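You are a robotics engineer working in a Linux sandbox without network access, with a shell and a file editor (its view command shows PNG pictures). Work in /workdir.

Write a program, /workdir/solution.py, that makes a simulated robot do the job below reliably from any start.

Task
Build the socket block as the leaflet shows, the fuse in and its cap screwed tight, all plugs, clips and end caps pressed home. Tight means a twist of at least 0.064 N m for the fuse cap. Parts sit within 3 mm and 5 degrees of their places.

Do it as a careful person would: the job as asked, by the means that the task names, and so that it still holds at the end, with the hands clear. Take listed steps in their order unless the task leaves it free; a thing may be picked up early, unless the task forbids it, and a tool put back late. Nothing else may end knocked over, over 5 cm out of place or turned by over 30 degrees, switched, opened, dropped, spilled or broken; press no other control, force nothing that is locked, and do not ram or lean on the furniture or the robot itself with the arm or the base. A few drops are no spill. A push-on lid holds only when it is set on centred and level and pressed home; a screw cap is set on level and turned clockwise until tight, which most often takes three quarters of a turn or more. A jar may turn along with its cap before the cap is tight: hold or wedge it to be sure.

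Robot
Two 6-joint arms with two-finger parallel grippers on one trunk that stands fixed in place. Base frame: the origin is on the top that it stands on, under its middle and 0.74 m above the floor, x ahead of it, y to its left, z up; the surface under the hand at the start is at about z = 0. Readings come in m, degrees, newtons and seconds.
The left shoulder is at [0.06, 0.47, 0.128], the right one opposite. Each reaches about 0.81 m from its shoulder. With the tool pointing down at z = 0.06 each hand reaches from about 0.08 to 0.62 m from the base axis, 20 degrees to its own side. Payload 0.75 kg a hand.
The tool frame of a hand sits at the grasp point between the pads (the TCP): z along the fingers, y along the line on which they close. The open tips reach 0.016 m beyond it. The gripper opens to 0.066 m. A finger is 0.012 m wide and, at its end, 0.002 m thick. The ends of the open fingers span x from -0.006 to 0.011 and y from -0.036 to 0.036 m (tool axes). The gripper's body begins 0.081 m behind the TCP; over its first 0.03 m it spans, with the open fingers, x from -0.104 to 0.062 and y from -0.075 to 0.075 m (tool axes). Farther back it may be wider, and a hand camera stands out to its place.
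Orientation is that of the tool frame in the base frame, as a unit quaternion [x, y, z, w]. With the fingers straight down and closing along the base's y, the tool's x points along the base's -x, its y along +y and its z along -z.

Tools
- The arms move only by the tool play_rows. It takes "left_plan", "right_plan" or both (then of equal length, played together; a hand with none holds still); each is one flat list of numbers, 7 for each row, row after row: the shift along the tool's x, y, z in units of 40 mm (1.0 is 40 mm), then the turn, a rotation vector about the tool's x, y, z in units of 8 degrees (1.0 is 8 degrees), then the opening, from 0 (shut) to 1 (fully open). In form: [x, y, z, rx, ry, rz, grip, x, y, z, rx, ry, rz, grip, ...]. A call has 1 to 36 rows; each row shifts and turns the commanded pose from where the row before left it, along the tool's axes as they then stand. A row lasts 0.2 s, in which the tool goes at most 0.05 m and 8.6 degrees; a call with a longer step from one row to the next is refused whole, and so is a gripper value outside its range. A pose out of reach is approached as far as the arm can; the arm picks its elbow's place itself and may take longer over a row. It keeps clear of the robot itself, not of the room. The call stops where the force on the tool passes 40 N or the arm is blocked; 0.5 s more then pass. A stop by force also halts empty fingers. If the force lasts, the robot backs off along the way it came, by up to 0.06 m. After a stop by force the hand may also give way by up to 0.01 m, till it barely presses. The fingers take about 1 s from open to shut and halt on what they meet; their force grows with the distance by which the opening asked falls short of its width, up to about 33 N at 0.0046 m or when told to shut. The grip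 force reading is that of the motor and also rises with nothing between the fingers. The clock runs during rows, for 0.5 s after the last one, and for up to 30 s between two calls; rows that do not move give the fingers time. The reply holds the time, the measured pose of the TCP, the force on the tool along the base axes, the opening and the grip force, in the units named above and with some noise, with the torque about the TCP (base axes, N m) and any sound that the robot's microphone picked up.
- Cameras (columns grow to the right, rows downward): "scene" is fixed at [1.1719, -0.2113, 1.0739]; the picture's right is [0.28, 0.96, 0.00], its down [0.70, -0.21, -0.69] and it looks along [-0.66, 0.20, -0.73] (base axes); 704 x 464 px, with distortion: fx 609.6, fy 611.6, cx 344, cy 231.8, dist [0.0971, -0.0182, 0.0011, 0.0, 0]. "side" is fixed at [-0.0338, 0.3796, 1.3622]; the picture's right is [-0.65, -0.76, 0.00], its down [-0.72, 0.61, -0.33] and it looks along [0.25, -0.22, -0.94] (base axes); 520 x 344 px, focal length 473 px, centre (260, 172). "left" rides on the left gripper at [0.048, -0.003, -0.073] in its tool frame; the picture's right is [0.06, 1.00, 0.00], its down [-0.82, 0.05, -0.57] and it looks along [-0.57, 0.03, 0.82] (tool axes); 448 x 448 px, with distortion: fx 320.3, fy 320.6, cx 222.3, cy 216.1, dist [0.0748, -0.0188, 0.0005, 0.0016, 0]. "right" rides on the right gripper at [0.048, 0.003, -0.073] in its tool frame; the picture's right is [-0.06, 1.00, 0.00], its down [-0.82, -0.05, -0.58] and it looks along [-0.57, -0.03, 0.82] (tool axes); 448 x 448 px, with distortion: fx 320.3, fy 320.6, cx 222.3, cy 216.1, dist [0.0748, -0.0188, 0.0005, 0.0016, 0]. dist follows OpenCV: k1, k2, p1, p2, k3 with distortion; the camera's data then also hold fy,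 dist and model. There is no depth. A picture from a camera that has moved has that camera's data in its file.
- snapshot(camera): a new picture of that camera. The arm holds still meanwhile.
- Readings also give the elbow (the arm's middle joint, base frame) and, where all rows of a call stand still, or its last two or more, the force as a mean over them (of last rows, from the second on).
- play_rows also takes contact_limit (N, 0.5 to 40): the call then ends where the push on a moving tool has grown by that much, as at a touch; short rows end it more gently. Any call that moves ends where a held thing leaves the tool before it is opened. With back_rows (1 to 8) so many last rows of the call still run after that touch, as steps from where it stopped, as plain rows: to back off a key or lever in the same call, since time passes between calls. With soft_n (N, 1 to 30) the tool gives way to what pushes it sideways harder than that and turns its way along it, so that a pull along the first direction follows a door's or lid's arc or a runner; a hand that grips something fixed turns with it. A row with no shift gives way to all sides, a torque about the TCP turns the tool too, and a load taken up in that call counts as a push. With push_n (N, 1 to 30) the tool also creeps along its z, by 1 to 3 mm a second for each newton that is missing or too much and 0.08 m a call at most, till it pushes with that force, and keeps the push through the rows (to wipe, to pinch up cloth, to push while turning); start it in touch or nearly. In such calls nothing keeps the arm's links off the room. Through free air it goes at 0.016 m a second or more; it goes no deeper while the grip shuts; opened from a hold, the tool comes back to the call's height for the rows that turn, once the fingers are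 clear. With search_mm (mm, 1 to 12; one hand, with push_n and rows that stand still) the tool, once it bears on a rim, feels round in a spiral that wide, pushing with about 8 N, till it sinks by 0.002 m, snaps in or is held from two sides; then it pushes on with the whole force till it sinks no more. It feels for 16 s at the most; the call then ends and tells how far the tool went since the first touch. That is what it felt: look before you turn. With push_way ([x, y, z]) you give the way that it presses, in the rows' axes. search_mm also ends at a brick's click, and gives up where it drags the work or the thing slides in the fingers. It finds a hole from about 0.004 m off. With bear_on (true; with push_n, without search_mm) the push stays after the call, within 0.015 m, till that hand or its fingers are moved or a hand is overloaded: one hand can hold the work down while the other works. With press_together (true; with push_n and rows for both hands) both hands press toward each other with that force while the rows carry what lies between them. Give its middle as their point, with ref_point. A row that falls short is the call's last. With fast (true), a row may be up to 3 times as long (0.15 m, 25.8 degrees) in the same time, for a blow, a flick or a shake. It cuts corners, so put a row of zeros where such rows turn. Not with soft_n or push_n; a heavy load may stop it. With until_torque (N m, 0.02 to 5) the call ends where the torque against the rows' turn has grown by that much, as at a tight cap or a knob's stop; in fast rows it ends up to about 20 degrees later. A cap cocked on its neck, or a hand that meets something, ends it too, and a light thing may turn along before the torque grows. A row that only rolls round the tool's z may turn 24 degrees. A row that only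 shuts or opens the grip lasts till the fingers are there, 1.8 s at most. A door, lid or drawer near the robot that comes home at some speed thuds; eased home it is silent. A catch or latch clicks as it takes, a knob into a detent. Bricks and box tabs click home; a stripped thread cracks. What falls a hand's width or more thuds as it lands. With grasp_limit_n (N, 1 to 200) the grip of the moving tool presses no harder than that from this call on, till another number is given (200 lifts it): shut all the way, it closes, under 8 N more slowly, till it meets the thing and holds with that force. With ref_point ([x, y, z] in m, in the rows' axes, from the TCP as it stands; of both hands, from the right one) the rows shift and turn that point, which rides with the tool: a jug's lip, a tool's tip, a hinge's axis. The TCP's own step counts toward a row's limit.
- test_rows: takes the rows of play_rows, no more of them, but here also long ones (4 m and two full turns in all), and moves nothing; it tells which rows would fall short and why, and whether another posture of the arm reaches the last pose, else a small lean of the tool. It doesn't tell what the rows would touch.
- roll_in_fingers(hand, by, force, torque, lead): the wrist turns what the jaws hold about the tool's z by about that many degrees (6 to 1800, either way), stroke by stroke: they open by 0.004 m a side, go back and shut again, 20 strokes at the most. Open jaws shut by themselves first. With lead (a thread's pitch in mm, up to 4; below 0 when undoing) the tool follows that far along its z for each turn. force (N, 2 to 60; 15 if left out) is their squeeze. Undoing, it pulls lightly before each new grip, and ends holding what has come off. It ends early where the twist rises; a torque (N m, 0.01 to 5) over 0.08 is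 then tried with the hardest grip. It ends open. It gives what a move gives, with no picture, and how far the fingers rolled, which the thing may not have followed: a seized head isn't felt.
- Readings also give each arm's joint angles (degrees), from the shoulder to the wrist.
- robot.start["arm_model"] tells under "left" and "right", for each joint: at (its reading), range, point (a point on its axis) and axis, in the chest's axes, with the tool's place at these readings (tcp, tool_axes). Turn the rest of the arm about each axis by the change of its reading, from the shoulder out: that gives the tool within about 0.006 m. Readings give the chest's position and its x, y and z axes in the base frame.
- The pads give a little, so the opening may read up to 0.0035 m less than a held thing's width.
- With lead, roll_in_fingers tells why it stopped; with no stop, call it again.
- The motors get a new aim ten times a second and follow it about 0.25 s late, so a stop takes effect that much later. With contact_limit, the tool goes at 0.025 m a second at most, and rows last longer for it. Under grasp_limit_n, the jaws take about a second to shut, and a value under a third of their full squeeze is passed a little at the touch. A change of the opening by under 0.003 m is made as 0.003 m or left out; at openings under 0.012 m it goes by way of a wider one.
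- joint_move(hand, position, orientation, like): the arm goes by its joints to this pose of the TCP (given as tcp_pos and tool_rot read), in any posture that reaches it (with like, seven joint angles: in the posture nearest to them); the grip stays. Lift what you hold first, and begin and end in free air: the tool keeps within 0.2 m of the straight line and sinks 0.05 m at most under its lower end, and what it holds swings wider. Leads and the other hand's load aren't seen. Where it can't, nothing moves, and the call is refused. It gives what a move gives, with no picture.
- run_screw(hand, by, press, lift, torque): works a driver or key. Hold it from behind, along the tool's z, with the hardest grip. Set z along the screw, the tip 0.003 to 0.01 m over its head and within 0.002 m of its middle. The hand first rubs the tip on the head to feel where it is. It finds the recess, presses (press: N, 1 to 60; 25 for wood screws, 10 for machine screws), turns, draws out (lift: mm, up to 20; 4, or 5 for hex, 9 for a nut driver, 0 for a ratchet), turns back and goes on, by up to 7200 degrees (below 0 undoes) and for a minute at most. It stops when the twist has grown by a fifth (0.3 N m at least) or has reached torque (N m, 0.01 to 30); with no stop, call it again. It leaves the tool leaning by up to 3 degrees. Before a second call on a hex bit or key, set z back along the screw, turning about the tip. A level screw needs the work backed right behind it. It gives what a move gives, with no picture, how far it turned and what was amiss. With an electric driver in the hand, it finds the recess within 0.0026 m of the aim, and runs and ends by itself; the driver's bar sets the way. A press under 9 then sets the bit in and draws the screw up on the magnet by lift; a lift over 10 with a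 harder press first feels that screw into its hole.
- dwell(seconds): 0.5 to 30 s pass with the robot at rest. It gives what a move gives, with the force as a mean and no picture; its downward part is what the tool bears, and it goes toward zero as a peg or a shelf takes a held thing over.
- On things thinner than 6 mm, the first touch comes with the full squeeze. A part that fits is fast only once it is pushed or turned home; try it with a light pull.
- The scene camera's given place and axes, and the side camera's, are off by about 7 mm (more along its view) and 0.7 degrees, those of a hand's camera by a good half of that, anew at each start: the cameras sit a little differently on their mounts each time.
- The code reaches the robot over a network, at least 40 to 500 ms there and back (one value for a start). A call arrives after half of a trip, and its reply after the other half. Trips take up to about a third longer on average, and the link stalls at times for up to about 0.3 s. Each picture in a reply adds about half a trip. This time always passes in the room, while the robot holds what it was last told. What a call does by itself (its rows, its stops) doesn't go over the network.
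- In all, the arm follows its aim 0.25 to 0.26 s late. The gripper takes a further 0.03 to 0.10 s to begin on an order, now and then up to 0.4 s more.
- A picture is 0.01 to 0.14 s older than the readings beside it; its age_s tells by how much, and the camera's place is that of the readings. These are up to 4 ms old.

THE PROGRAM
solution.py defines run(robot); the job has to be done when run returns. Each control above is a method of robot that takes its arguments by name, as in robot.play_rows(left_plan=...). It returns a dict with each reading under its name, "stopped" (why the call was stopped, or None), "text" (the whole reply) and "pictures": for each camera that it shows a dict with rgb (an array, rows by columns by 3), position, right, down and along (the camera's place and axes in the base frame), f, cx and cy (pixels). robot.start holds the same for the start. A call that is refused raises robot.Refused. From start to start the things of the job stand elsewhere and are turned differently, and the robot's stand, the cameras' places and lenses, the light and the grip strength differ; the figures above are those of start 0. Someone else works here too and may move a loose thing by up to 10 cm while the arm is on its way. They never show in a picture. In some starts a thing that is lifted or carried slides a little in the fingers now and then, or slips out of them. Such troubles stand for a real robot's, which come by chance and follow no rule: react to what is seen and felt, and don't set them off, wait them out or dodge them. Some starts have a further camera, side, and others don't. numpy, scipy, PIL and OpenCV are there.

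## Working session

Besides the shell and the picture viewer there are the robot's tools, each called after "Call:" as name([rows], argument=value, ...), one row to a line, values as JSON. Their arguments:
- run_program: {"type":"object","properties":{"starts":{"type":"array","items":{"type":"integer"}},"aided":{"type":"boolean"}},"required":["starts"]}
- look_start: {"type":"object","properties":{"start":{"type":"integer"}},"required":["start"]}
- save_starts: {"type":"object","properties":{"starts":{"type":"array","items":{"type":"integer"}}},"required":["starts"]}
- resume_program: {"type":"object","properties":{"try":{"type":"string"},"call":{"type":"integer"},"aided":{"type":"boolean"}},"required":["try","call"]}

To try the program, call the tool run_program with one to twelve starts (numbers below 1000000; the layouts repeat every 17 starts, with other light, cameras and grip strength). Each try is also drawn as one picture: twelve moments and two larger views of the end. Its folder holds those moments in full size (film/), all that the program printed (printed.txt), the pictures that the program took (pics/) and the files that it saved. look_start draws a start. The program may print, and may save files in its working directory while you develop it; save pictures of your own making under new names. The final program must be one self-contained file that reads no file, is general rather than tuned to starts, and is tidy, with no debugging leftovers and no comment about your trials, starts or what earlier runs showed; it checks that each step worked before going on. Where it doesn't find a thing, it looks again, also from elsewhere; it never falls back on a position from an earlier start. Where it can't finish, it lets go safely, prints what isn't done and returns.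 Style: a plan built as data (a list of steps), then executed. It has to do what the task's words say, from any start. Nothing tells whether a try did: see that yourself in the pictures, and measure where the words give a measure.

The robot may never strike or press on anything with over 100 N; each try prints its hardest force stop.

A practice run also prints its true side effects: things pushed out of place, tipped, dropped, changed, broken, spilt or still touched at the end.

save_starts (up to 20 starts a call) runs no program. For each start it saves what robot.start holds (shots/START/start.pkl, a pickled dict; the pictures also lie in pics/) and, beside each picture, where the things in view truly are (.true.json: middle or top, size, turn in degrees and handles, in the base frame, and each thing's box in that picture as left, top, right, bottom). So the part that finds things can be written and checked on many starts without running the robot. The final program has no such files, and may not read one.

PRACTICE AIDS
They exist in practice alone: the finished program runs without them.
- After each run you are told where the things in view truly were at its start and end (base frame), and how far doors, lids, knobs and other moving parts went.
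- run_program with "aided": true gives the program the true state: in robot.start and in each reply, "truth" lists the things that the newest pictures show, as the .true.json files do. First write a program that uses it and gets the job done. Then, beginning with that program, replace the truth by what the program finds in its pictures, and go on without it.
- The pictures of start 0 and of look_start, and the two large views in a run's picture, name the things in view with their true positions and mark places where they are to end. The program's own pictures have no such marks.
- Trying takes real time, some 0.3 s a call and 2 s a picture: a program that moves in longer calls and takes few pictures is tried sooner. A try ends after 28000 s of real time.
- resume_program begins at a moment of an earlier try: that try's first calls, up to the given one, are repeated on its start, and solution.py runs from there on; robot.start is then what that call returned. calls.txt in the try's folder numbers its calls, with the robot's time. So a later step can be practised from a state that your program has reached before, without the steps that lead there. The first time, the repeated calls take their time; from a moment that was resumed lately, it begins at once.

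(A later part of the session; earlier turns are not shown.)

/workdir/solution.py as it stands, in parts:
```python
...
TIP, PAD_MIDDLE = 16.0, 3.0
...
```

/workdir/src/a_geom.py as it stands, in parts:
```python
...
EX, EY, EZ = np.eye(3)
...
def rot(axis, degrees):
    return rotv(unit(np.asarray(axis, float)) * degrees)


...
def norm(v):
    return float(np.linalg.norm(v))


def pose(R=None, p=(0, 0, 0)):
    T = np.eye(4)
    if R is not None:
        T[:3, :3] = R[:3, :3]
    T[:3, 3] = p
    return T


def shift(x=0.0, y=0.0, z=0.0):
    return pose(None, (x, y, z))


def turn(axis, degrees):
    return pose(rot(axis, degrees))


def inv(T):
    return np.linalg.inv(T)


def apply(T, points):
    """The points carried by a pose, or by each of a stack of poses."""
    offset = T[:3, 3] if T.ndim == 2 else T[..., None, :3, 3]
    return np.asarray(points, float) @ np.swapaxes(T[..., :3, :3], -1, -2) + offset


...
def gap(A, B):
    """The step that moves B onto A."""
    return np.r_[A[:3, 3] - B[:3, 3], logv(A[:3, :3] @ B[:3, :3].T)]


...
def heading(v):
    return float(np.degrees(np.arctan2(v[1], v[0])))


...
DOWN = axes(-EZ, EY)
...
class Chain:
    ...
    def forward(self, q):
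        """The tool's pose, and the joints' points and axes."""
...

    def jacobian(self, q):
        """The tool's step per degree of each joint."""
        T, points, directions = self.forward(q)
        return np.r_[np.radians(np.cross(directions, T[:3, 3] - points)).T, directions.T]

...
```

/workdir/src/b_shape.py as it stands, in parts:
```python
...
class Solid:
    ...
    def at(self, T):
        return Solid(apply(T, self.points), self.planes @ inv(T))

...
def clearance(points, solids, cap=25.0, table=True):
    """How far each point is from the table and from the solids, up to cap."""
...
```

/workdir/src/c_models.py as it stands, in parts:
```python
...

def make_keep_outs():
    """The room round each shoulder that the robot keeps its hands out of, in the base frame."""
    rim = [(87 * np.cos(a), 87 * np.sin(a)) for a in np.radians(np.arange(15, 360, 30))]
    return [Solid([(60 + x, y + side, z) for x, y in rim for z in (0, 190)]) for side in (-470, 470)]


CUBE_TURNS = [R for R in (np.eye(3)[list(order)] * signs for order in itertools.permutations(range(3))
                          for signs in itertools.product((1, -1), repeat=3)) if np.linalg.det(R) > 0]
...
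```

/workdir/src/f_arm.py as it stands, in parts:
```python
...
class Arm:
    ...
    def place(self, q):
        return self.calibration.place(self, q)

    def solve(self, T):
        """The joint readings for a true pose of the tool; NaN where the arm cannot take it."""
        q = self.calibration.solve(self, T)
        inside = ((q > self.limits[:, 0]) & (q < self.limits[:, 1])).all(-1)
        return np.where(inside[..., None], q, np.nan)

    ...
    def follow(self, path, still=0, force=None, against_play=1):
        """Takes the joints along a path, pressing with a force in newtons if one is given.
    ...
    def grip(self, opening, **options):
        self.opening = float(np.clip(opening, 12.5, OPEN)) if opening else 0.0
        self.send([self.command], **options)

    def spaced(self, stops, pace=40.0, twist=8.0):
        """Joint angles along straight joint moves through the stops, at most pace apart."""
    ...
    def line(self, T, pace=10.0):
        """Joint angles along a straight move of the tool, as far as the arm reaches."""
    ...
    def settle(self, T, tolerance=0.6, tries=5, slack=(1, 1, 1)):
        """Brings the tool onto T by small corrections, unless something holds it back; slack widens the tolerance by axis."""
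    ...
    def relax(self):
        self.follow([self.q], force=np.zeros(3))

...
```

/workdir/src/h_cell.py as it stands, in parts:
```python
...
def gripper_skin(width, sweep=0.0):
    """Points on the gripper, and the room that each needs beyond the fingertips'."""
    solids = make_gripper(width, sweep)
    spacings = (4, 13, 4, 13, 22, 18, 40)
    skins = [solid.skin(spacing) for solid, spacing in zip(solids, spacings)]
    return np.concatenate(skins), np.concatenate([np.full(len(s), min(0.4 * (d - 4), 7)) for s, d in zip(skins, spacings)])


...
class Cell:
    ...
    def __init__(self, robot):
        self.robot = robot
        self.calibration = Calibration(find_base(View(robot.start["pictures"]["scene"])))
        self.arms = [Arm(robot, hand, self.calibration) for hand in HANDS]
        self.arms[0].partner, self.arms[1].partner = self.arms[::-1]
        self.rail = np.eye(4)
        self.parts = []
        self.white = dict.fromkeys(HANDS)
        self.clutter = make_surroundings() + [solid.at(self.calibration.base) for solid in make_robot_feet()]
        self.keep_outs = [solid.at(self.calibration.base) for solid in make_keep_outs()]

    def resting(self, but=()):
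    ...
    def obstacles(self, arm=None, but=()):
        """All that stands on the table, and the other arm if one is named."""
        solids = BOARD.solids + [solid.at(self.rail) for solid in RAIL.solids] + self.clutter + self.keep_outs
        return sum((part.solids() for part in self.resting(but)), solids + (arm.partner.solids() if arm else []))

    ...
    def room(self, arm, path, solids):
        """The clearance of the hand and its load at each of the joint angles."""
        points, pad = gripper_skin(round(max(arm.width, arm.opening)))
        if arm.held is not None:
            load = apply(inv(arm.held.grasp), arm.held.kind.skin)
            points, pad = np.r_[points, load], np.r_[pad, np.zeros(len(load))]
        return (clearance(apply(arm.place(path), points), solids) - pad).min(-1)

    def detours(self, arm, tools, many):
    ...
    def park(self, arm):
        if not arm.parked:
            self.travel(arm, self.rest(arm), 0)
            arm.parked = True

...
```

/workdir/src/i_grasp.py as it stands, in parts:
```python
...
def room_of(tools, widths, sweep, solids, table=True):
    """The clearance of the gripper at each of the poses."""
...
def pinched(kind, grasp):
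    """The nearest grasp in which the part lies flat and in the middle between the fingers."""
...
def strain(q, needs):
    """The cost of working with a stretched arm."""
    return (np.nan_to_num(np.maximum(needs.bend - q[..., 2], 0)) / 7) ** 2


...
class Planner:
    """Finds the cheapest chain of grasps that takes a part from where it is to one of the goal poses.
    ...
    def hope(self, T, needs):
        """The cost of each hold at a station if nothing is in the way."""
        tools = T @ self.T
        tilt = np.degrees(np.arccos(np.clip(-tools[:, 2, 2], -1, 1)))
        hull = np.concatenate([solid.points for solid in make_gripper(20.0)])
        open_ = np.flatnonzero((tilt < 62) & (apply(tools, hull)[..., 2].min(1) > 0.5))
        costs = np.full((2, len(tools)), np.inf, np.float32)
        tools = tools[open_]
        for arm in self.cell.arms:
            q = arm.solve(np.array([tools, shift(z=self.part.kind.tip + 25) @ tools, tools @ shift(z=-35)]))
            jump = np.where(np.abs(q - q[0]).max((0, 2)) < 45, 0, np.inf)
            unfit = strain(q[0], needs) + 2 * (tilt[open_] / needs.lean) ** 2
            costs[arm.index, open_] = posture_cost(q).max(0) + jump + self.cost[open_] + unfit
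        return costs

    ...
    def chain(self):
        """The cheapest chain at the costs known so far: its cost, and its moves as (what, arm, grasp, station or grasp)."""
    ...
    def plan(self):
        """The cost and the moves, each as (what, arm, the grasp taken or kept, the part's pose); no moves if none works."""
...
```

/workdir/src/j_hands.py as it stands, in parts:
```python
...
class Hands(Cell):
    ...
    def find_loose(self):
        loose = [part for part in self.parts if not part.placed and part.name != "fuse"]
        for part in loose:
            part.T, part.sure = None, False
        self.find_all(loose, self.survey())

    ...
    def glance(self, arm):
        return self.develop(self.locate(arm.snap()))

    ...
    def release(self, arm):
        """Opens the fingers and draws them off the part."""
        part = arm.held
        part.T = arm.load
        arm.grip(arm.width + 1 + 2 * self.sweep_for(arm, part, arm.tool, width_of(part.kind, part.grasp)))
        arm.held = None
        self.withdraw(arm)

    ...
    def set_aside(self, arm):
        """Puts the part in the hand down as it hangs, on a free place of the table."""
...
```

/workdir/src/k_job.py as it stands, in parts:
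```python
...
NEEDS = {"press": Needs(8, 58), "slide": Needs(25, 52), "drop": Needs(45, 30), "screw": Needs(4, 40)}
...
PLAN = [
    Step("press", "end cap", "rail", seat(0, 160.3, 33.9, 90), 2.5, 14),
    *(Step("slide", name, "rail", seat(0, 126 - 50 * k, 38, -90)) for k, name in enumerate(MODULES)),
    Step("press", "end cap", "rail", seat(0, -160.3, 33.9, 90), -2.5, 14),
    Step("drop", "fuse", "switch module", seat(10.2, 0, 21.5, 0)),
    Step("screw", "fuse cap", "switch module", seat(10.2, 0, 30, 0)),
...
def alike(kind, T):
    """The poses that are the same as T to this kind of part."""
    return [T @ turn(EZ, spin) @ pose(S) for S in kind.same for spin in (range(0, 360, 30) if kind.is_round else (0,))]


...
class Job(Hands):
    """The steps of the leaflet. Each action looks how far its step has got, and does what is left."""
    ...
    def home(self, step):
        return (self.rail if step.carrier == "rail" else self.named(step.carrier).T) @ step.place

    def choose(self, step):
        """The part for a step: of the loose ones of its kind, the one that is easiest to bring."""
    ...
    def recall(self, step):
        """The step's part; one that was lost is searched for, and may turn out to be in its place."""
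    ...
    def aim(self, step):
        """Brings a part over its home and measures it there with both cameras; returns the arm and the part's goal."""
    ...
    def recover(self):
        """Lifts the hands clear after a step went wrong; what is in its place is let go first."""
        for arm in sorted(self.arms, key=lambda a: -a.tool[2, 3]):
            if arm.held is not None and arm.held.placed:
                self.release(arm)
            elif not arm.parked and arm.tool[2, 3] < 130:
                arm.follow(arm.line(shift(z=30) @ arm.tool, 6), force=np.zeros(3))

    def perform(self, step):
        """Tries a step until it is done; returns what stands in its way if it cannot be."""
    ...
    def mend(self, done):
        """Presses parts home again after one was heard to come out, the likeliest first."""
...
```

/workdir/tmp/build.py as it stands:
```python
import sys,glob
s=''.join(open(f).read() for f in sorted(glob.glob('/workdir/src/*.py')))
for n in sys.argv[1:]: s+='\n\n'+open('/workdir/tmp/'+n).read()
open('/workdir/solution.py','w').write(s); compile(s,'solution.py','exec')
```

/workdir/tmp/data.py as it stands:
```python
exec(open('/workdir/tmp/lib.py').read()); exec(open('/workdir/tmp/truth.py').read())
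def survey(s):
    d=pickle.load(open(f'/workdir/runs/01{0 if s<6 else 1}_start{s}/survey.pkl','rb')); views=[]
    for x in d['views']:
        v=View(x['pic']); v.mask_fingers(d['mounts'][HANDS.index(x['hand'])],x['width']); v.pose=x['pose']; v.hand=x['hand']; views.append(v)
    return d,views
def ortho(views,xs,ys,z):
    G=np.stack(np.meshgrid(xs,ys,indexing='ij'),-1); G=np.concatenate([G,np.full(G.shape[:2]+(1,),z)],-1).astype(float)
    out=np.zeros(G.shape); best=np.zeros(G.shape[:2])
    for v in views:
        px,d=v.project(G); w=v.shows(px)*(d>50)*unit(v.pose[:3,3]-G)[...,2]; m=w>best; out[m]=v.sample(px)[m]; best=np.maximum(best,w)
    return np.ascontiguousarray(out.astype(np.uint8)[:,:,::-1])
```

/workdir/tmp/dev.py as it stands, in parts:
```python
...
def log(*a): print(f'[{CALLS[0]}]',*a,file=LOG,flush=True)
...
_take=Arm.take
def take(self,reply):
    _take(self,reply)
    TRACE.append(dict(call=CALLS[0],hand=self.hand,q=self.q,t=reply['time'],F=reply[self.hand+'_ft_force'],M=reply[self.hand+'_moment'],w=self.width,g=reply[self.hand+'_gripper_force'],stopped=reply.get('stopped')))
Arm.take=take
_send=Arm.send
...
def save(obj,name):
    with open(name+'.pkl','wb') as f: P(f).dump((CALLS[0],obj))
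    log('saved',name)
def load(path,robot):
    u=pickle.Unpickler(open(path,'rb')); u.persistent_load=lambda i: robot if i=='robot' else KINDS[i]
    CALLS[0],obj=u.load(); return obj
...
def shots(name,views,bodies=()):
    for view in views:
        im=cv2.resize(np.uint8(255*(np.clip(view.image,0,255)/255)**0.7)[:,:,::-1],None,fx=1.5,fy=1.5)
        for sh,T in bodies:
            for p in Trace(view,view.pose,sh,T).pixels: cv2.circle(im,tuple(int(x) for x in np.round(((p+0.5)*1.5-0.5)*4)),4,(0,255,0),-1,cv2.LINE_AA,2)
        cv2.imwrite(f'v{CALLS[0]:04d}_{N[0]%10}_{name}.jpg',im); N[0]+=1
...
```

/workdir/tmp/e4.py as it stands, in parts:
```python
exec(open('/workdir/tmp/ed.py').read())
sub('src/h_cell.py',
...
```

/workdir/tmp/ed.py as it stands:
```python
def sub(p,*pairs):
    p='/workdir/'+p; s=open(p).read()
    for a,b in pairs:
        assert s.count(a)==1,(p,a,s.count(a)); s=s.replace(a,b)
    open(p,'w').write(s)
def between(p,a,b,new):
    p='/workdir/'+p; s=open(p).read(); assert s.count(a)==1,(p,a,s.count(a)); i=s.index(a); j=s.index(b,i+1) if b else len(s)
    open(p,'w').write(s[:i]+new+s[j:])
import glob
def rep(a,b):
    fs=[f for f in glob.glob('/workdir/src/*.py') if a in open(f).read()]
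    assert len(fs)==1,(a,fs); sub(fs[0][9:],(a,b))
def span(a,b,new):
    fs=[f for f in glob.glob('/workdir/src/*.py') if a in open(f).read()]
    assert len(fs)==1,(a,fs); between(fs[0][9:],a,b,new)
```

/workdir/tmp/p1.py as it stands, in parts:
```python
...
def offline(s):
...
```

```bash
cd /workdir; export OMP_NUM_THREADS=1; cat > tmp/p3.py <<'EOF'
use_=open('/workdir/tmp/p1.py').read().split("if __name__")[0]; exec(use_)
for s,k in ((1,11),(6,14),(15,14),(14,12),(1,12)):
    cell=offline(s)
    for st in PLAN[:k]:
        p=cell.choose(st); p.T=cell.home(st); p.placed=True
    st=PLAN[k]; p=cell.choose(st); out=[]
    b=apply(inv(cell.calibration.base),p.T[:3,3])
    print(s,p.name,f'r={norm(np.abs(b[:2])-(60,470)):.0f}',apply(cell.calibration.base,[(60,470,0),(60,-470,0)])); print(p.T[:3].round(2))
    P=Planner(cell,p,alike(p.kind,cell.home(st)),NEEDS[st.action]); op=np.flatnonzero(np.isfinite(P.costs[-1]).any(0))
    for sw in (2.5,):
        room=room_of(p.T@P.T[op],P.width[op],sw,P.solids)
        for i in np.argsort(-room)[:5]:
            G=P.T[op[i]]; W=p.T@G
            pts=apply(W,gripper_skin(float(P.width[op[i]]),sw)[0]); c=clearance(pts,P.solids)-gripper_skin(float(P.width[op[i]]),sw)[1]
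            print('   ',round(room[i],2),'cost',P.cost[op[i]].round(1),P.costs[-1][:,op[i]].min().round(1),'z',W[:3,2].round(2),'y',W[:3,1].round(2),'tip',apply(W,(3,0,16)).round(1),'worst',pts[c.argmin()].round(1))
    c,moves=P.plan()
    for w,a,G,T in moves: print('      ',w,a.hand,'tip in part',apply(G,(3,0,16)).round(1),'z',G[:3,2].round(2),'y',G[:3,1].round(2))
EOF
python3 tmp/p3.py
```

```text
1 clip r=143 [[-233.36  431.76    0.  ]
 [-247.37 -508.13    0.  ]]
[[   0.     -0.58    0.81 -134.85]
 [   0.     -0.81   -0.58 -420.21]
 [   1.      0.      0.      9.  ]]
    -1.39 cost 1.7 1.8 z [-0.15 -0.21 -0.97] y [-0.81  0.58 -0.  ] tip [-138.3 -418.7    6.1] worst [ -72.4 -307.9   72.1]
    -2.92 cost 1.4 1.5 z [-0.15 -0.21 -0.97] y [-0.81  0.58 -0.  ] tip [-138.8 -419.3    3.2] worst [ -72.9 -308.5   69.2]
    -6.16 cost 1.6 2.1 z [-0.29 -0.41 -0.87] y [-0.81  0.58 -0.  ] tip [-138.8 -419.3    6.4] worst [ -65.4 -298.1   36.9]
    -7.04 cost 1.3 1.8 z [-0.29 -0.41 -0.87] y [-0.81  0.58 -0.  ] tip [-139.6 -420.5    3.8] worst [ -66.3 -299.4   34.3]
    -16.49 cost 1.5 1.5 z [-0. -0. -1.] y [-0.81  0.58 -0.  ] tip [-137.9 -418.     6. ] worst [-192.4 -456.5   86. ]
       pick right tip in part [-2.9  0.8 -3.8] z [-0.97  0.26  0.  ] y [ 0.  0. -1.]
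       put right tip in part [-2.9  0.8 -3.8] z [-0.97  0.26  0.  ] y [ 0.  0. -1.]
       pick left tip in part [-5.5  0.  -4.2] z [-1.  0. -0.] y [0. 1. 0.]
       pass left tip in part [ 0.  -0.  -0.3] z [ 0. -0. -1.] y [1. 0. 0.]
       fit right tip in part [ 0.  -0.  -0.3] z [ 0. -0. -1.] y [1. 0. 0.]
6 phone charger r=316 [[-245.77  388.66    0.  ]
 [-244.53 -551.34    0.  ]]
[[ -1.     0.05   0.04  68.88]
 [  0.05   0.02   1.   363.43]
 [  0.05   1.    -0.03  25.63]]
    -0.13 cost 4.6 4.6 z [-0.05 -0.02 -1.  ] y [ 1.   -0.05 -0.05] tip [ 68.7 350.3  34.3] worst [ 89.5 354.7  33.1]
    -0.14 cost 4.6 4.6 z [-0.05 -0.02 -1.  ] y [-1.    0.05  0.05] tip [ 68.7 350.3  34.3] worst [ 89.5 354.9  33.1]
    -0.47 cost 4.0 4.1 z [-0.05 -0.02 -1.  ] y [ 1.   -0.05 -0.05] tip [ 69.3 363.6  33.9] worst [ 90.1 368.   32.7]
    -0.48 cost 4.0 4.1 z [-0.05 -0.02 -1.  ] y [-1.    0.05  0.05] tip [ 69.3 363.6  33.9] worst [ 90.1 368.2  32.7]
    -0.7 cost 4.6 4.6 z [-0.05 -0.02 -1.  ] y [ 1.   -0.05 -0.05] tip [ 69.9 376.9  33.6] worst [ 90.5 376.7  32.5]
       pick left tip in part [  0.    8.3 -13.3] z [ 0. -1.  0.] y [-1.  0.  0.]
       put left tip in part [  0.    8.3 -13.3] z [ 0. -1.  0.] y [-1.  0.  0.]
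       pick right tip in part [ 0.  -1.6  0.4] z [ 0.   -0.97  0.26] y [-1.  0.  0.]
       pass right tip in part [-0.   0.   1.8] z [ 0.  0. -1.] y [0. 1. 0.]
       fit left tip in part [-0.   0.   1.8] z [ 0.  0. -1.] y [0. 1. 0.]
15 phone charger r=301 [[-233.71  435.31    0.  ]
 [-235.79 -504.69    0.  ]]
[[ -0.19  -0.     0.98  42.37]
 [  0.98  -0.     0.19 314.14]
 [  0.     1.     0.    24.81]]
    -0.09 cost 4.6 4.6 z [ 0.  0. -1.] y [-0.19  0.98  0.  ] tip [ 55.4 316.6  33.1] worst [ 47.1 332.2  33.1]
    -0.09 cost 4.6 4.9 z [ 0.  0. -1.] y [ 0.19 -0.98 -0.  ] tip [ 55.4 316.6  33.1] worst [ 46.9 332.1  33.1]
    -0.09 cost 4.0 4.1 z [ 0.  0. -1.] y [-0.19  0.98  0.  ] tip [ 42.4 314.1  33.1] worst [ 33.5 332.5  33.1]
    -0.09 cost 4.0 4.3 z [ 0.  0. -1.] y [ 0.19 -0.98 -0.  ] tip [ 42.4 314.1  33.1] worst [ 33.3 332.4  33.1]
    -0.09 cost 4.6 4.6 z [ 0.  0. -1.] y [-0.19  0.98  0.  ] tip [ 29.3 311.6  33.1] worst [ 27.8 332.3  33.1]
       pick left tip in part [  0.    4.8 -13.3] z [ 0. -1.  0.] y [1. 0. 0.]
       pass left tip in part [ 0.  -9.3 -6.2] z [ 0. -0. -1.] y [1. 0. 0.]
       fit right tip in part [ 0.  -9.3 -6.2] z [ 0. -0. -1.] y [1. 0. 0.]
14 outlet tester r=173 [[-239.54  434.37    0.  ]
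 [-233.   -505.6     0.  ]]
[[  -0.82    0.      0.57 -167.15]
 [   0.57    0.      0.82  277.35]
 [   0.      1.     -0.     16.1 ]]
    -5.26 cost 4.7 4.7 z [-0. -0. -1.] y [ 0.82 -0.57 -0.  ] tip [-176.   264.7   25.7] worst [-203.6  356.   122.7]
    -5.26 cost 1.3 1.3 z [-0. -0. -1.] y [ 0.82 -0.57 -0.  ] tip [-176.   264.7   22.2] worst [-203.6  356.   119.2]
    -5.26 cost 0.6 0.6 z [-0. -0. -1.] y [ 0.82 -0.57 -0.  ] tip [-176.   264.7   15.2] worst [-203.6  356.   112.2]
    -5.26 cost 0.6 0.6 z [-0. -0. -1.] y [ 0.82 -0.57 -0.  ] tip [-176.   264.7    7.2] worst [-203.6  356.   104.2]
    -11.71 cost 4.0 4.1 z [-0. -0. -1.] y [ 0.82 -0.57 -0.  ] tip [-167.1  277.4   25.7] worst [-194.7  368.7  122.7]
1 outlet tester r=226 [[-233.36  431.76    0.  ]
 [-247.37 -508.13    0.  ]]
[[  0.22  -0.    -0.98 -41.79]
 [ -0.98  -0.    -0.22 312.09]
 [ -0.     1.    -0.    26.1 ]]
    2.5 cost 4.7 4.7 z [ 0.  0. -1.] y [-0.22  0.98  0.  ] tip [-26.7 315.5  35.7] worst [-35.8 331.8  35.7]
    2.5 cost 4.7 4.9 z [ 0.  0. -1.] y [ 0.22 -0.98 -0.  ] tip [-26.7 315.5  35.7] worst [-36.  331.8  35.7]
    2.5 cost 4.0 4.1 z [ 0.  0. -1.] y [-0.22  0.98  0.  ] tip [-41.8 312.1  35.7] worst [-49.6 329.7  35.7]
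    2.5 cost 4.0 4.3 z [ 0.  0. -1.] y [ 0.22 -0.98 -0.  ] tip [-41.8 312.1  35.7] worst [-49.8 329.6  35.7]
    2.5 cost 4.7 4.7 z [ 0.  0. -1.] y [-0.22  0.98  0.  ] tip [-56.9 308.7  35.7] worst [-67.  329.6  35.7]
       pick left tip in part [ 0.   9.6 -0. ] z [ 0. -1.  0.] y [-1.  0.  0.]
       put left tip in part [ 0.   9.6 -0. ] z [ 0. -1.  0.] y [-1.  0.  0.]
       pick right tip in part [ 0.  -0.9  0. ] z [ 0. -1.  0.] y [-1.  0.  0.]
       pass right tip in part [-0.  0.  4.] z [ 0.  0. -1.] y [0. 1. 0.]
       fit left tip in part [-0.  0.  4.] z [ 0.  0. -1.] y [0. 1. 0.]
```

```bash
cd /workdir; export OMP_NUM_THREADS=1; python3 - <<'EOF'
exec(open('/workdir/tmp/ed.py').read())
span('def make_keep_outs():','CUBE_TURNS =','')
rep('''        self.keep_outs = [solid.at(self.calibration.base) for solid in make_keep_outs()]
''','')
rep(' + self.clutter + self.keep_outs',' + self.clutter')
rep('''    def jacobian(self, q):''','''    def allows(self, q):
        """Whether the gripper's ends stay out of the room round the shoulder, which the robot does not let them into."""
        ends = apply(self.forward(q)[0], [(0, -75, -95), (0, 75, -95)]) - self.shoulder
        return ((np.hypot(ends[..., 0], ends[..., 1]) > 96) | (ends[..., 2] > 110)).all(-1)

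    def jacobian(self, q):''')
rep('''(q < self.limits[:, 1])).all(-1)
''','''(q < self.limits[:, 1])).all(-1) & self.chain.allows(q)
''')
rep('''        return (clearance(apply(arm.place(path), points), solids) - pad).min(-1)
''','''        return np.where(arm.chain.allows(path), (clearance(apply(arm.place(path), points), solids) - pad).min(-1), -1)
''')
rep('''            unfit = strain(q[0], needs) + 2 * (tilt[open_] / needs.lean) ** 2
''','''            unfit = strain(q[0], needs) + 2 * (tilt[open_] / needs.lean) ** 2 + 2 * off_centre / needs.lean
''')
rep('''        tools = tools[open_]
''','''        tools = tools[open_]
        off_centre = np.linalg.norm(apply(tools, [(PAD_MIDDLE, 0, 8)])[:, 0, :2] - T[:2, 3], axis=1)
''')
EOF
(python3 tmp/p1.py 0 1 2 3 4 5 6 7 8 > tmp/p1a.txt &  python3 tmp/p1.py 9 10 11 12 13 14 15 16 > tmp/p1b.txt; wait; cat tmp/p1a.txt tmp/p1b.txt | sed 's/swim.*datm=[^ ]* //; s/purs=0:R! pins=0:R! //; s/whis=0:R!//')
```

```text
0 13s endc=11:L_R>! endc=8:L>! fusf=9:R>! fusc=8:R>! clic=8:R>! clic=12:R_L>! outt=1:L! plut=9:L_R>! phoc=11:L_R>! teas=12:R_L>! 
1 11s endc=11:L_R>! endc=14:L_L>! fusf=9:R>! fusc=4:R_L! clic=13:R_R>! clic=15:R_L>! outt=16:L_R>! plut=9:L_R>! phoc=11:L_R>!b47 teas=14:R_L>! 
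2 11s endc=11:L_R>! endc=8:L>! fusf=9:R>! fusc=7:R>! clic=8:R>! clic=14:R_L>! outt=7:L_R>! plut=9:L_R>! phoc=12:L>!b43 teas=14:R>>! 
3 10s endc=11:L_R>! endc=10:L>! fusf=9:R>! fusc=4:R_L! clic=15:R_R>! clic=15:R_L>! outt=0:L! plut=8:L_R>! phoc=9:L_R>! teas=11:R_L>! 
4 12s endc=11:L_R>! endc=13:L_L>! fusf=9:R>! fusc=10:R>! clic=8:R>! clic=19:R>>! outt=7:L_R>! plut=12:L_R>!b49 phoc=9:L>! teas=13:R>>! 
5 12s endc=11:L_R>! endc=10:L>! fusf=9:R>! fusc=7:R>! clic=14:R_R>! clic=15:R_L>! outt=7:L_R>! plut=11:L_R>! phoc=9:L_R>!b48 teas=11:R_L>! 
6 13s endc=11:L_R>! endc=8:L>! fusf=9:R>! fusc=7:R>! clic=9:R>! clic=17:R>!b45 outt=7:L_R>! plut=10:L_R>! phoc=28:L_R>! purs=8:R!15 pins=2:R!b48 teas=12:R_L>! 
7 11s endc=0:L! endc=10:L>! fusf=9:R>! fusc=9:R>! clic=9:R>! clic=12:R_L>! outt=7:L_R>! plut=11:L>>! phoc=4:L>! teas=0:R! 
8 13s endc=11:L_R>! endc=8:L>! fusf=9:R>! fusc=8:R>! clic=9:R>! clic=12:R_L>! outt=8:L_R>! plut=9:L>!b45 phoc=5:L>! teas=12:R>>! 
9 14s endc=11:L_R>! endc=10:L>! fusf=9:R>! fusc=8:R>! clic=8:R>! clic=17:R>>! outt=7:L_R>! plut=9:L_R>! phoc=9:L_R>! teas=12:R_L>! 
10 11s endc=0:L! endc=10:L>! fusf=9:R>! fusc=4:R_L! clic=8:R>! clic=13:R_L>! outt=7:L_R>! plut=9:L_R>! phoc=9:L_R>! teas=13:R_L>! 
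11 12s endc=0:L! endc=10:L>! fusf=9:R>! fusc=4:R_L! clic=13:R_R>! clic=16:R_L>! outt=7:L_R>! plut=9:L_R>! phoc=13:L>>! teas=13:R>>! 
12 12s endc=11:L_R>! endc=9:L>! fusf=9:R>! fusc=10:R>! clic=8:R>! clic=14:R_L>! outt=8:L_R>! plut=9:L_R>! phoc=10:L_R>!b48 teas=14:R>>! 
13 10s endc=11:L_R>! endc=10:L>! fusf=9:R>! fusc=4:R_L! clic=10:R>! clic=18:R_R>!b44 outt=7:L_R>! plut=10:L_R>! phoc=8:L_R>! purs=8:R!15 pins=2:R!b49 teas=14:R_L>! 
14 11s endc=11:L_R>! endc=8:L>! fusf=9:R>! fusc=4:R_L! clic=8:R>! clic=13:R_L>! outt=7:L_R>! plut=9:L_R>! phoc=9:L_R>! teas=14:R>>! 
15 11s endc=11:L_R>! endc=11:L>! fusf=9:R>! fusc=4:R_L! clic=9:R>! clic=14:R_L>! outt=0:L! plut=9:L_R>! phoc=27:L_R>!b50 teas=14:R>>! 
16 12s endc=11:L_R>! endc=9:L>! fusf=9:R>! fusc=9:R>! clic=8:R>! clic=15:R_L>! outt=16:L_R>! plut=0:L! phoc=9:L_R>! teas=20:R>_L>! 
```

```bash
cd /workdir; grep -n -i "roll\|thread" runs/021_start*/log.txt | cut -c1-420 | head -20; grep -n -A28 "def screw" old/src1/*.py | head -60; grep -h "roll_in" runs/021_start*/calls.txt | head -5 | cut -c1-400
```

```text
runs/021_start0/log.txt:456:[946] rolled [-1.39  0.32  2.98  0.37  0.19 -0.65] eft_ft_force: [-0.4, -1.7, 0.6]
runs/021_start0/log.txt:472:fingers rolled: 0.0
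runs/021_start0/log.txt:474:stopped: it has come off its thread and is still held
runs/021_start10/log.txt:336:[731] rolled [ -4.5    2.72   1.89  -4.62  -1.   159.96] ce: [-1.5, 0.0, 0.3]
runs/021_start10/log.txt:353:fingers rolled: 259.0
runs/021_start10/log.txt:355:stopped: it has come off its thread and is still held
946 1558.9 s roll_in_fingers
731 1405.8 s roll_in_fingers
```

```bash
cd /workdir; sed -n 440,490p runs/021_start0/log.txt | cut -c1-260; echo ......; sed -n 320,372p runs/021_start10/log.txt | cut -c1-260; ls runs/021_start10 | grep -v jpg; cat runs/021_start10/printed.txt | head
```

```text
[918] inspect 1 fuse cap [ 0.32 -0.08  0.34 -0.15 -0.21 -0.  ] share 0.93 of 78 [0, 0, -36, -4, -41, -40, -32, -33, -21, -4] width 19.7 <cam 0.50/251 ok 0.5>
[918] plan fuse cap 6.1 [('pass', 'right', 47), ('fit', 'left', 0)]
[920] inspect 1 fuse cap [ 0.47 -0.14  0.49 -0.06 -0.22 -0.  ] share 0.94 of 78 [0, 0, -41, -4, -33, -48, -29, -40, -22, -4] width 19.7 <cam 0.00/0 UNTRUSTED 0.0>
[922] hand over fuse cap [-0.71  0.32 -0.75 -0.09 -0.12  0.08] share 0.79 of 39 <cam 0.87/124 ok 1.6> [0.79, 0.44, 0.71, 0.68, 0.71]
[925] at grasp fuse cap [ 0.51 -0.45 -0.39 -0.09 -0.27 -0.14] sweep 4.5 width 29.8
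[926] closed 19.7 of 20.9 [ 0.16  0.65 -0.29  0.19 -0.22 -0.17]
[930] inspect 1 fuse cap [-2.09  0.03 -1.29 -0.05 -0.36 -0.  ] share 0.94 of 41 [-15, -19, 0, -17, -15, -1, -14, -1, -12, -19] width 19.7 <cam 0.91/231 ok 1.1>
[930] plan fuse cap 0.0 [('fit', 'left', 1)]
[934] inspect 2 fuse cap [-1.77  0.04 -1.72 -0.06 -0.37 -0.  ] share 0.77 of 63 [-11, -12, 0, -13, -17, -1, -14, -1, -3, -16] width 19.7 <cam 0.77/290 ok 1.3> <cam 0.93/167 ok 1.0>
[934] measure switch module [-0.21  0.33 -0.33  0.03  0.07 -0.75] <fill 0.48 edges 0.79/240 q 2.05 lead 0> at [ -0.37 126.07  38.23] -90.1 rail [-0.53  0.68 -0.15]
[940]   set on 0 [-1.    0.    2.81  0.04  0.03 -0.16] snap
[941]   set on 2 [-1.   -0.01  2.7  -0.12  0.04 -0.16] snap
[942]   set on 4 [-1.   -0.11  2.7  -0.12  0.04  0.08] snap
[943]   set on 6 [-1.   -0.12  2.7  -0.28  0.04  0.08] snap
[945] inspect 2 fuse cap [-0.13 -0.16 -0.09  0.02  0.84  0.  ] share 0.80 of 55 [0, -9, -14, -4, -19, -21, -6, -4, -5, -5] width 19.7 <cam 0.79/271 ok 1.2> <cam 0.92/139 ok 0.4>
[945] seen [ 0.45  0.25  2.73  0.77 -0.14  0.19]
[946] rolled [-1.39  0.32  2.98  0.37  0.19 -0.65] eft_ft_force: [-0.4, -1.7, 0.6]
left_moment: [0.14, 0.14, -0.02]
left_width: 0.0199
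left_gripper_force: 17.1
left_joint angles: [52.9, 14.6, 0.0, 99.8, -1.7, 64.1, -40.3]
left_elbow: [0.1399, 0.364, 0.4033]
right_tcp_pos: [0.3073, 0.0184, 0.2031]
right_tool_rot: [0.679, -0.665, -0.22, -0.218]
right_ft_force: [-3.1, -4.6, -0.9]
right_moment: [-0.01, -0.07, -0.01]
right_width: 0.0277
right_gripper_force: 0.1
right_joint angles: [56.1, 17.8, 0.0, 78.2, 24.1, 55.6, -43.9]
right_elbow: [0.1431, -0.347, 0.3949]
chest position: [0.0001, -0.0002, 0.128]
chest axes: [[1.0, 0.0, 0.0], [0.0, 1.0, 0.0], [0.0, 0.0, 1.0]]
fingers rolled: 0.0
strokes: 1
stopped: it has come off its thread and is still held
[953] measure fuse cap [ 1.14  0.16 -0.17 -1.09 -1.72 -0.  ] <fill -0.96 edges 0.80/77 q 0.64 lead 0> at [ -0.98 116.5   71.34] -0.7 rail [-0.36  0.78 -0.16]
[953] RESULT fuse cap [-1.45  0.41  3.23  1.24  0.19 -0.63]
[953] saved s9
[953] === step 10 clip t 1577.0 19:02:01
[958] confirm clip [-0.08 -0.02 -0.   -0.01  0.    0.23] <fill 0.59 edges 0.91/139 q 2.40 lead 15>
[958] plan clip 6.8 [('pick', 'right', 0), ('pass', 'right', 42), ('fit', 'left', 0)]
[960] before grasp clip [ 0.04 -0.   -0.26 -0.36  0.06 -0.09] <fill 0.62 edges 0.92/96 q 2.47 lead 0> <cam 0.98/110 ok 1.6>
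[962] at grasp clip [ 0.29 -0.52  0.75 -0.27  0.08  0.22] sweep 5.5 width 32.8
[963] closed 21.0 of 22.0 [ 0.31 -0.44  1.26 -0.28  0.08  0.54]
[965] inspect 1 clip [ 0.84  0.14  0.32  0.01  0.21 -0.19] share 0.75 of 116 [0, -1, -39, -4, -45, -38, -4, -28, -23, -3] width 21.0 <cam 0.98/122 ok 1.3>
[965] plan clip 6.0 [('pass', 'right', 42), ('fit', 'left', 0)]
[967] inspect 1 clip [ 0.75 -0.2   0.56  0.06 -0.98 -0.01] share 0.83 of 109 [-5, 0, -48, -7, -49, -40, -7, -45, -16, -3] width 21.0 <cam 0.92/262 ok 1.5>
[969] hand over clip [-0.83 -1.61 -1.21  0.07  0.01  0.53] share 0.87 of 42 <cam 0.90/244 ok 1.3> [0.87, 0.52, 0.87, 0.87, 0.56]
[973] at grasp clip [ 0.14 -0.33  0.28 -0.    0.29  0.05] sweep 4.5 width 27.1
[974] closed 16.8 of 18.0 [-0.42 -0.25  2.15 -0.42  0.3   0.19]
[978] inspect 1 clip [-1.94 -0.12 -0.85 -0.   -0.75  0.01] share 0.93 of 40 [-17, -20, 0, -1, -14, -1, -26, -1, -10, -16] width 16.8 <cam 0.89/213 ok 0.8>
......
[702] lowered fuse cap [ 0.32  0.65  0.9   0.03 -0.02  0.11]
[709] confirm fuse cap [-0.67  0.03  0.01 -0.    0.   -4.05] <fill 0.32 edges 0.86/73 q 2.05 lead 10>
[709] plan fuse cap 0.5 [('pick', 'left', 0), ('fit', 'left', 0)]
[711] before grasp fuse cap [-0.09 -0.48  0.24 -0.17 -0.29  0.  ] <fill 0.34 edges 0.83/52 q 2.00 lead 0> <cam 0.60/308 ok 1.5>
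[715] at grasp fuse cap [ 0.62 -0.33 -0.04 -0.1  -0.06  0.43] sweep 7.0 width 35.3
[716] closed 19.5 of 20.9 [ 0.42 -0.04 -0.52 -0.16 -0.16  0.42]
[718] inspect 1 fuse cap [ 0.12  0.01  0.04 -0.02 -0.54 -0.  ] share 0.94 of 44 [0, 0, -23, -4, -34, -22, -4, -15, -3, -4] width 19.5 <cam 0.49/238 ok 0.9>
[718] plan fuse cap 0.0 [('fit', 'left', 0)]
[722] inspect 2 fuse cap [-0.07  0.11  0.42  0.06  2.23 -0.  ] share 0.89 of 57 [0, 0, -21, -2, -34, -24, -2, -5, -7, -4] width 19.5 <cam 0.72/280 ok 1.2> <cam 0.87/196 ok 0.6>
[722] measure switch module [ 0.5   0.11  0.26  0.1   0.12 -0.04] <fill 0.18 edges 0.71/209 q 1.59 lead 0> at [  0.28 126.6   38.69] -89.9 rail [ 0.04  0.58 -0.2 ]
[725]   set on 0 [ 0.34 -0.74  1.31  0.03 -0.13 -0.03] snappopsnapsnap
[726]   set on 2 [ 0.4  -0.71  1.17 -0.19 -0.01 -0.04] snappopsnapsnap
[727]   set on 4 [ 0.3  -0.66  1.11 -0.19 -0.24 -0.16] snappopsnapsnap
[728]   set on 6 [ 0.3  -0.66  1.11 -0.19 -0.24 -0.16] snappopsnapsnap
[730] inspect 2 fuse cap [-0.27 -0.11  0.02  0.02  1.79 -0.  ] share 0.81 of 59 [0, -25, -19, -2, -35, -21, -9, -18, -5, -9] width 19.5 <cam 0.71/287 ok 1.4> <cam 0.87/177 ok 0.4>
[730] seen [ 0.34 -0.65  1.11 -0.18  1.6  -0.14]
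[731] rolled [ -4.5    2.72   1.89  -4.62  -1.   159.96] ce: [-1.5, 0.0, 0.3]
left_moment: [-0.38, -0.11, 0.03]
left_width: 0.0198
left_gripper_force: 13.1
left_joint angles: [50.2, 14.0, 0.0, 99.8, 2.5, 66.9, -147.0]
left_elbow: [0.143, 0.3699, 0.4049]
right_tcp_pos: [0.3635, 0.0227, 0.2153]
right_tool_rot: [0.788, -0.527, -0.264, -0.179]
right_ft_force: [-1.8, -1.9, -0.1]
right_moment: [-0.03, 0.0, -0.01]
right_width: 0.0287
right_gripper_force: 0.0
right_joint angles: [47.5, 34.3, 0.0, 49.6, 33.6, 80.0, -66.1]
right_elbow: [0.2071, -0.309, 0.3421]
chest position: [-0.0001, -0.0, 0.128]
chest axes: [[1.0, 0.0, 0.0], [0.0, 1.0, 0.0], [0.0, 0.0, 1.0]]
heard: pop
fingers rolled: 259.0
strokes: 3
stopped: it has come off its thread and is still held
[739] measure fuse cap [-1.   -1.43  2.1   0.45  1.1   0.01] <fill -0.84 edges 0.76/78 q 0.68 lead 0> at [  0.51 116.46  72.81] -109.9 rail [-0.44  0.78  0.05]
[739] RESULT fuse cap [  0.34   1.6    1.99  -7.2   -0.53 159.86]
[739] saved s9
[739] === step 10 clip t 1427.8 19:00:13
[744] confirm clip [ 0.04 -0.14  0.   -0.    0.    0.18] <fill 0.57 edges 0.88/143 q 2.34 lead 16>
[744] plan clip 7.1 [('pick', 'right', 0), ('pass', 'right', 42), ('fit', 'left', 0)]
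[746] before grasp clip [ 0.11 -0.08 -0.25 -0.18  0.02  0.01] <fill 0.66 edges 0.90/99 q 2.47 lead 0> <cam 0.94/47 ok 0.9>
[749] at grasp clip [ 0.76 -0.31 -0.18 -0.12  0.14  0.13] sweep 7.0 width 35.6
[750] closed 21.1 of 22.0 [ 1.2  -0.53  0.62 -0.12  0.13 -0.29]
[752] inspect 1 clip [-0.27  0.04  0.72 -0.09 -0.35  0.04] share 0.85 of 110 [0, -61, -40, -10, -50, -53, -37, -10, -33, -44] width 21.1 <cam 0.96/70 ok 1.2>
[752] plan clip 6.0 [('pass', 'right', 42), ('fit', 'left', 0)]
[754] inspect 1 clip [-0.23 -0.1   0.79 -0.09 -0.78  0.14] share 0.83 of 110 [-7, -49, -32, -5, -53, -35, -31, -24, -20, 0] width 21.1 <cam 0.85/259 ok 1.1>
[756] hand over clip [-0.53 -2.4  -1.62  0.09  0.42  0.57] share 0.86 of 44 <cam 0.87/228 ok 1.1> [0.85, 0.43, 0.86, 0.82, 0.46]
[760] at grasp clip [ 0.37 -0.01  0.86 -0.16 -0.18 -0.02] sweep 4.5 width 27.1
[761] closed 15.8 of 18.0 [ 0.23 -0.22  0.66 -0.35 -0.04  0.16]
[765] inspect 1 clip [-0.96  0.03 -0.04  0.    2.98 -0.04] share 0.96 of 46 [-4, -28, 0, 0, -21, 0, -21, 0, 0, -8] width 15.8 <cam 0.89/186 ok 0.7>
[765] plan clip 0.0 [('fit', 'left', 0)]
calls.txt
film
film.png
log.txt
pics
printed.txt
s0.pkl
s1.pkl
s10.pkl
s11.pkl
s12.pkl
s13.pkl
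s14.pkl
s15.pkl
s16.pkl
s2.pkl
s3.pkl
s4.pkl
s5.pkl
s6.pkl
s7.pkl
s8.pkl
s9.pkl
s_.pkl
solution.py
trace.pkl
```

```bash
cd /workdir; grep -n -A32 "def screw" runs/021_start10/solution.py; grep -n "fuse" tmp/all.txt | head -12; sed -n 300,318p runs/021_start10/log.txt | cut -c1-200
```

```text
2231:    def screw(self, step):
2232-        arm, goal = self.aim(step, 4)
2233-        part = arm.held
2234-        T = goal @ part.grasp
2235-        arm.follow(arm.line(shift(z=part.kind.tip + 3) @ T, 5))
2236-        arm.settle(shift(z=part.kind.tip + 2) @ T, 0.4, 8, (1, 1, 3))
2237-        for force in (0, 2, 4, 6):
2238-            arm.follow(arm.line(T, 3), force=-force * EZ)
2239-            log("  set on", force, gap(arm.tool, T), arm.sounds)
2240-        self.inspect(arm, [self.glance(arm), self.glance(arm.partner)])
2241-        log("seen", gap(arm.load, goal))
2242-        for _ in range(3):
2243-            arm.take(self.robot.roll_in_fingers(hand=arm.hand, by=720, force=15, torque=0.09, lead=1.5))
2244-            log("rolled", gap(arm.tool, T), arm.reply["text"][-700:])
2245-            if arm.reply["stopped"]:
2246-                break
2247-        arm.lose_aim()
2248-        arm.opening = arm.width
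2249-        part.T, part.placed, arm.held = arm.load, True, None
2250-        self.withdraw(arm)
2251-        self.measure(part, spread(1, 1, 3, 2, 2, 2))
2252-        log("RESULT", part.name, gap(part.T, goal))
2253-
2254-    def along(self, arm):
2255-        """Where the module in the hand is, across the rail and along it."""
2256-        return (inv(self.rail) @ arm.load)[:2, 3]
2257-
2258-    def on_rail(self, arm, x, y, z=-0.5):
2259-        return self.rail @ shift(x, y, z) @ TRACK @ arm.held.grasp
2260-
2261-    def advance(self, arm, x, y, force):
2262-        """Slides the module in the hand over the floor of the rail; returns by how much it lags."""
2263-        way = np.sign(y - self.along(arm)[1])
8:  fuse                   [0.375, -0.34, 0.028] [0.006, 0.006, 0.032] yaw -90.0 tilt 0 [0.012, 0.044] 
9:  fuse cap               [0.518, -0.344, 0.02] [0.021, 0.021, 0.019] yaw 7.0 tilt 0 [0.01, 0.029] 
25:  fuse                   [0.375, -0.34, 0.028] [0.006, 0.006, 0.032] yaw -90.0 tilt 0 [0.012, 0.044] 
26:  fuse cap               [0.479, -0.327, 0.02] [0.021, 0.021, 0.019] yaw -59.0 tilt 0 [0.01, 0.029] 
42:  fuse                   [0.375, -0.34, 0.028] [0.006, 0.006, 0.032] yaw -90.0 tilt 0 [0.012, 0.044] 
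43:  fuse cap               [0.495, -0.268, 0.02] [0.021, 0.021, 0.019] yaw 96.0 tilt 0 [0.01, 0.029] 
60:  fuse cap               [0.481, -0.282, 0.02] [0.021, 0.021, 0.019] yaw -4.0 tilt 0 [0.01, 0.029] 
76:  fuse                   [0.375, -0.39, 0.028] [0.006, 0.006, 0.032] yaw -90.0 tilt 0 [0.012, 0.044] 
77:  fuse cap               [0.546, -0.344, 0.011] [0.021, 0.021, 0.019] yaw -89.0 tilt 90 [-0.004, 0.025] 
93:  fuse                   [0.375, -0.34, 0.028] [0.006, 0.006, 0.032] yaw -90.0 tilt 0 [0.012, 0.044] 
94:  fuse cap               [0.487, -0.293, 0.02] [0.021, 0.021, 0.019] yaw 137.0 tilt 0 [0.01, 0.029] 
110:  fuse                   [0.375, -0.29, 0.028] [0.006, 0.006, 0.032] yaw -90.0 tilt 0 [0.012, 0.044] 
[669] confirm fuse [  9.51  30.32  25.65  31.15 -18.8   -5.57] <fill 0.51 edges 0.85/30 q 2.20 lead 100>
[669] plan fuse inf []
[669] TROUBLE no way to take the fuse to its place
[673] measure switch module [-0.04 -0.06  0.06 -0.04 -0.04 -0.11] <fill 0.59 edges 0.79/243 q 2.18 lead 0> at [  0.29 126.39  38.4 ] -90.0 rail [-0.25  0.66 -0.06]
[677] confirm fuse [ 0.76 -0.44  2.02  1.26 -0.01  0.01] <fill 0.27 edges 0.87/28 q 2.01 lead 100>
[677] plan fuse inf []
[677] TROUBLE no way to take the fuse to its place
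[677] saved s8
[677] FAILED fuse
[677] === step 9 fuse cap t 1282.7 18:59:15
[681] measure switch module [ 0.08  0.02  0.03 -0.05 -0.05  0.14] <fill 0.56 edges 0.78/244 q 2.13 lead 0> at [  0.39 126.41  38.44] -89.9 rail [-0.14  0.66 -0.  ]
[686] confirm fuse cap [ -0.18  -0.06   0.1  -78.41 -64.1   67.4 ] <fill 0.49 edges 0.91/77 q 2.30 lead 7>
[688] confirm fuse cap [ -0.15  -0.11  -0.09 -75.89 -64.52  70.3 ] <fill 0.46 edges 0.88/113 q 2.23 lead 13>
[688] plan fuse cap 4.3 [('pick', 'right', 1), ('put', 'right', 0), ('pick', 'left', 0), ('fit', 'left', 0)]
[690] before grasp fuse cap [-0.19  0.16 -0.05 -0.31 -0.25 -0.02] <fill 0.38 edges 0.87/52 q 2.12 lead 0> <cam 0.93/47 ok 0.4>
[692] at grasp fuse cap [ 0.17  0.07  0.62 -0.12 -0.27 -0.02] sweep 7.0 width 35.0
[693] closed 19.8 of 20.9 [ 0.14  0.7   2.24  0.21  0.07 -0.04]
[695] inspect 1 fuse cap [ 0.11 -0.09  1.15  0.07  1.6  -0.  ] share 0.99 of 47 [0, -1, -24, -2, -16, -37, -2, -17, -4, -2] width 19.8 <cam 0.85/43 ok 0.4>
[695] plan fuse cap 4.9 [('put', 'right', 0), ('pick', 'left', 0), ('fit', 'left', 0)]
```

```bash
cd /workdir; export OMP_NUM_THREADS=1; python3 - <<'EOF'
import re
s=open('tmp/dev.py').read()
s=re.sub(r"NAMES=\[.*\]\n","",s)
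s=s.replace("""    _take(self,reply)
""","""    _take(self,reply)
    if reply.get('heard'): log('HEARD',reply['heard'])
""")
s+='''
def truth(job,*names):
    for t in job.robot.last.get('truth') or []:
        if any(n==t.get('name') for n in names): log('   TRUTH',{k:v for k,v in t.items() if k not in ('box','size','size_m')})
def steps(job,ks):
    import traceback
    done=[]
    for k in ks:
        step=PLAN[k]
        log('=== step',k,step.part,'t',TRACE[-1]['t'],time.strftime('%H:%M:%S'))
        try:
            trouble=job.perform(step)
            if not trouble: done.append(step); job.mend(done)
        except Exception:
            log(traceback.format_exc()); trouble='crash'
        save(job,f's{k}')
        if trouble:
            log('FAILED',step.part,trouble)
            if step.action=='slide': break
            try:
                job.recover()
                for a in job.arms:
                    if a.held: job.set_aside(a)
            except Exception:
                log(traceback.format_exc()); break
    return done
def begin(robot):
    job=Job(robot); log('base',job.calibration.base[:3,3]); job.find_loose()
    for p in job.parts: log('found',p.name,None if p.T is None else p.T[:3,3])
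    save(job,'s_'); return job
'''
open('tmp/dev.py','w').write(s)
EOF
cat > tmp/x_c.py <<'EOF'
def twist(job,arm,degrees,force=2):
    centre=arm.load[:3,3]
    tools=[shift(*centre-EZ*a/degrees)@turn(EZ,-a)@shift(*-centre)@arm.tool for a in np.linspace(0,degrees,int(abs(degrees))//7+2)[1:]]
    arm.follow(job.calibration.solve(arm,np.array(tools)),2,-force*EZ)
    return arm.reply[arm.hand+'_moment'][2]
@guarded
def run(robot):
    job=begin(robot)
    steps(job,[0,1,8]); log(str(robot.last.get('truth'))[:600]); truth(job,'fuse','switch module')
    step=PLAN[9]; part=job.recall(step)
    arm,goal=job.aim(step); T=goal@part.grasp; log('grasp',gap(inv(part.grasp),np.eye(4)),'roll',arm.q[5])
    arm.follow(arm.line(shift(z=9)@T,5)); arm.settle(shift(z=7)@T,0.4,8,(1,1,3)); log('hover',gap(arm.load,goal)); truth(job,'fuse','fuse cap','switch module')
    for force in (0,2,4):
        arm.follow(arm.line(T,3),force=-force*EZ); log('set on',force,gap(arm.load,goal),arm.reply[arm.hand+'_ft_force'],arm.reply[arm.hand+'_moment'])
    shots('set',[job.glance(arm.partner)]); truth(job,'fuse','fuse cap','switch module')
    save(job,'set')
    arm.grip(0,grasp_limit_n=10); total=0; limit=10; high=0
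    for n in range(70):
        if arm.q[5]>140:
            arm.relax(); P=arm.load; P=pose(rot(EZ,heading(P[:3,0])),P[:3,3]); arm.grip(28); arm.held=None
            Ts=np.array([shift(*P[:3,3])@turn(EZ,a)@pose(DOWN)@shift(-1.5,0,-9.2+11-TIP) for a in range(0,360,10)]); q=arm.solve(Ts); k=np.nanargmin(np.abs(q[:,5]+150))
            arm.follow(arm.spaced([arm.q,q[k]])); arm.settle(Ts[k],0.5); arm.grip(0,grasp_limit_n=limit); arm.held=part; part.grasp=pinched(part.kind,inv(P)@arm.tool)
            log('regrip',arm.q[5],arm.width)
        m=twist(job,arm,20); total+=20
        log('twist',total,f'roll {arm.q[5]:.0f}',gap(arm.load,goal)[:3],'F',arm.reply[arm.hand+'_ft_force'],'M',arm.reply[arm.hand+'_moment'],'g',arm.reply[arm.hand+'_gripper_force'],f'{arm.width:.1f}'); truth(job,'fuse cap')
        high+=abs(m)>0.07
        if high and high%4==0:
            high+=1; shots('tight',[job.glance(arm.partner)]); truth(job,'fuse cap','switch module')
            if limit>=200: break
            limit={10:16,16:24,24:200}[limit]; arm.grip(0,grasp_limit_n=limit); log('limit',limit)
    arm.relax(); job.release(arm)
    for a in job.arms: job.park(a)
EOF
python3 tmp/build.py dev.py x_c.py
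```

```text
(no output)
```

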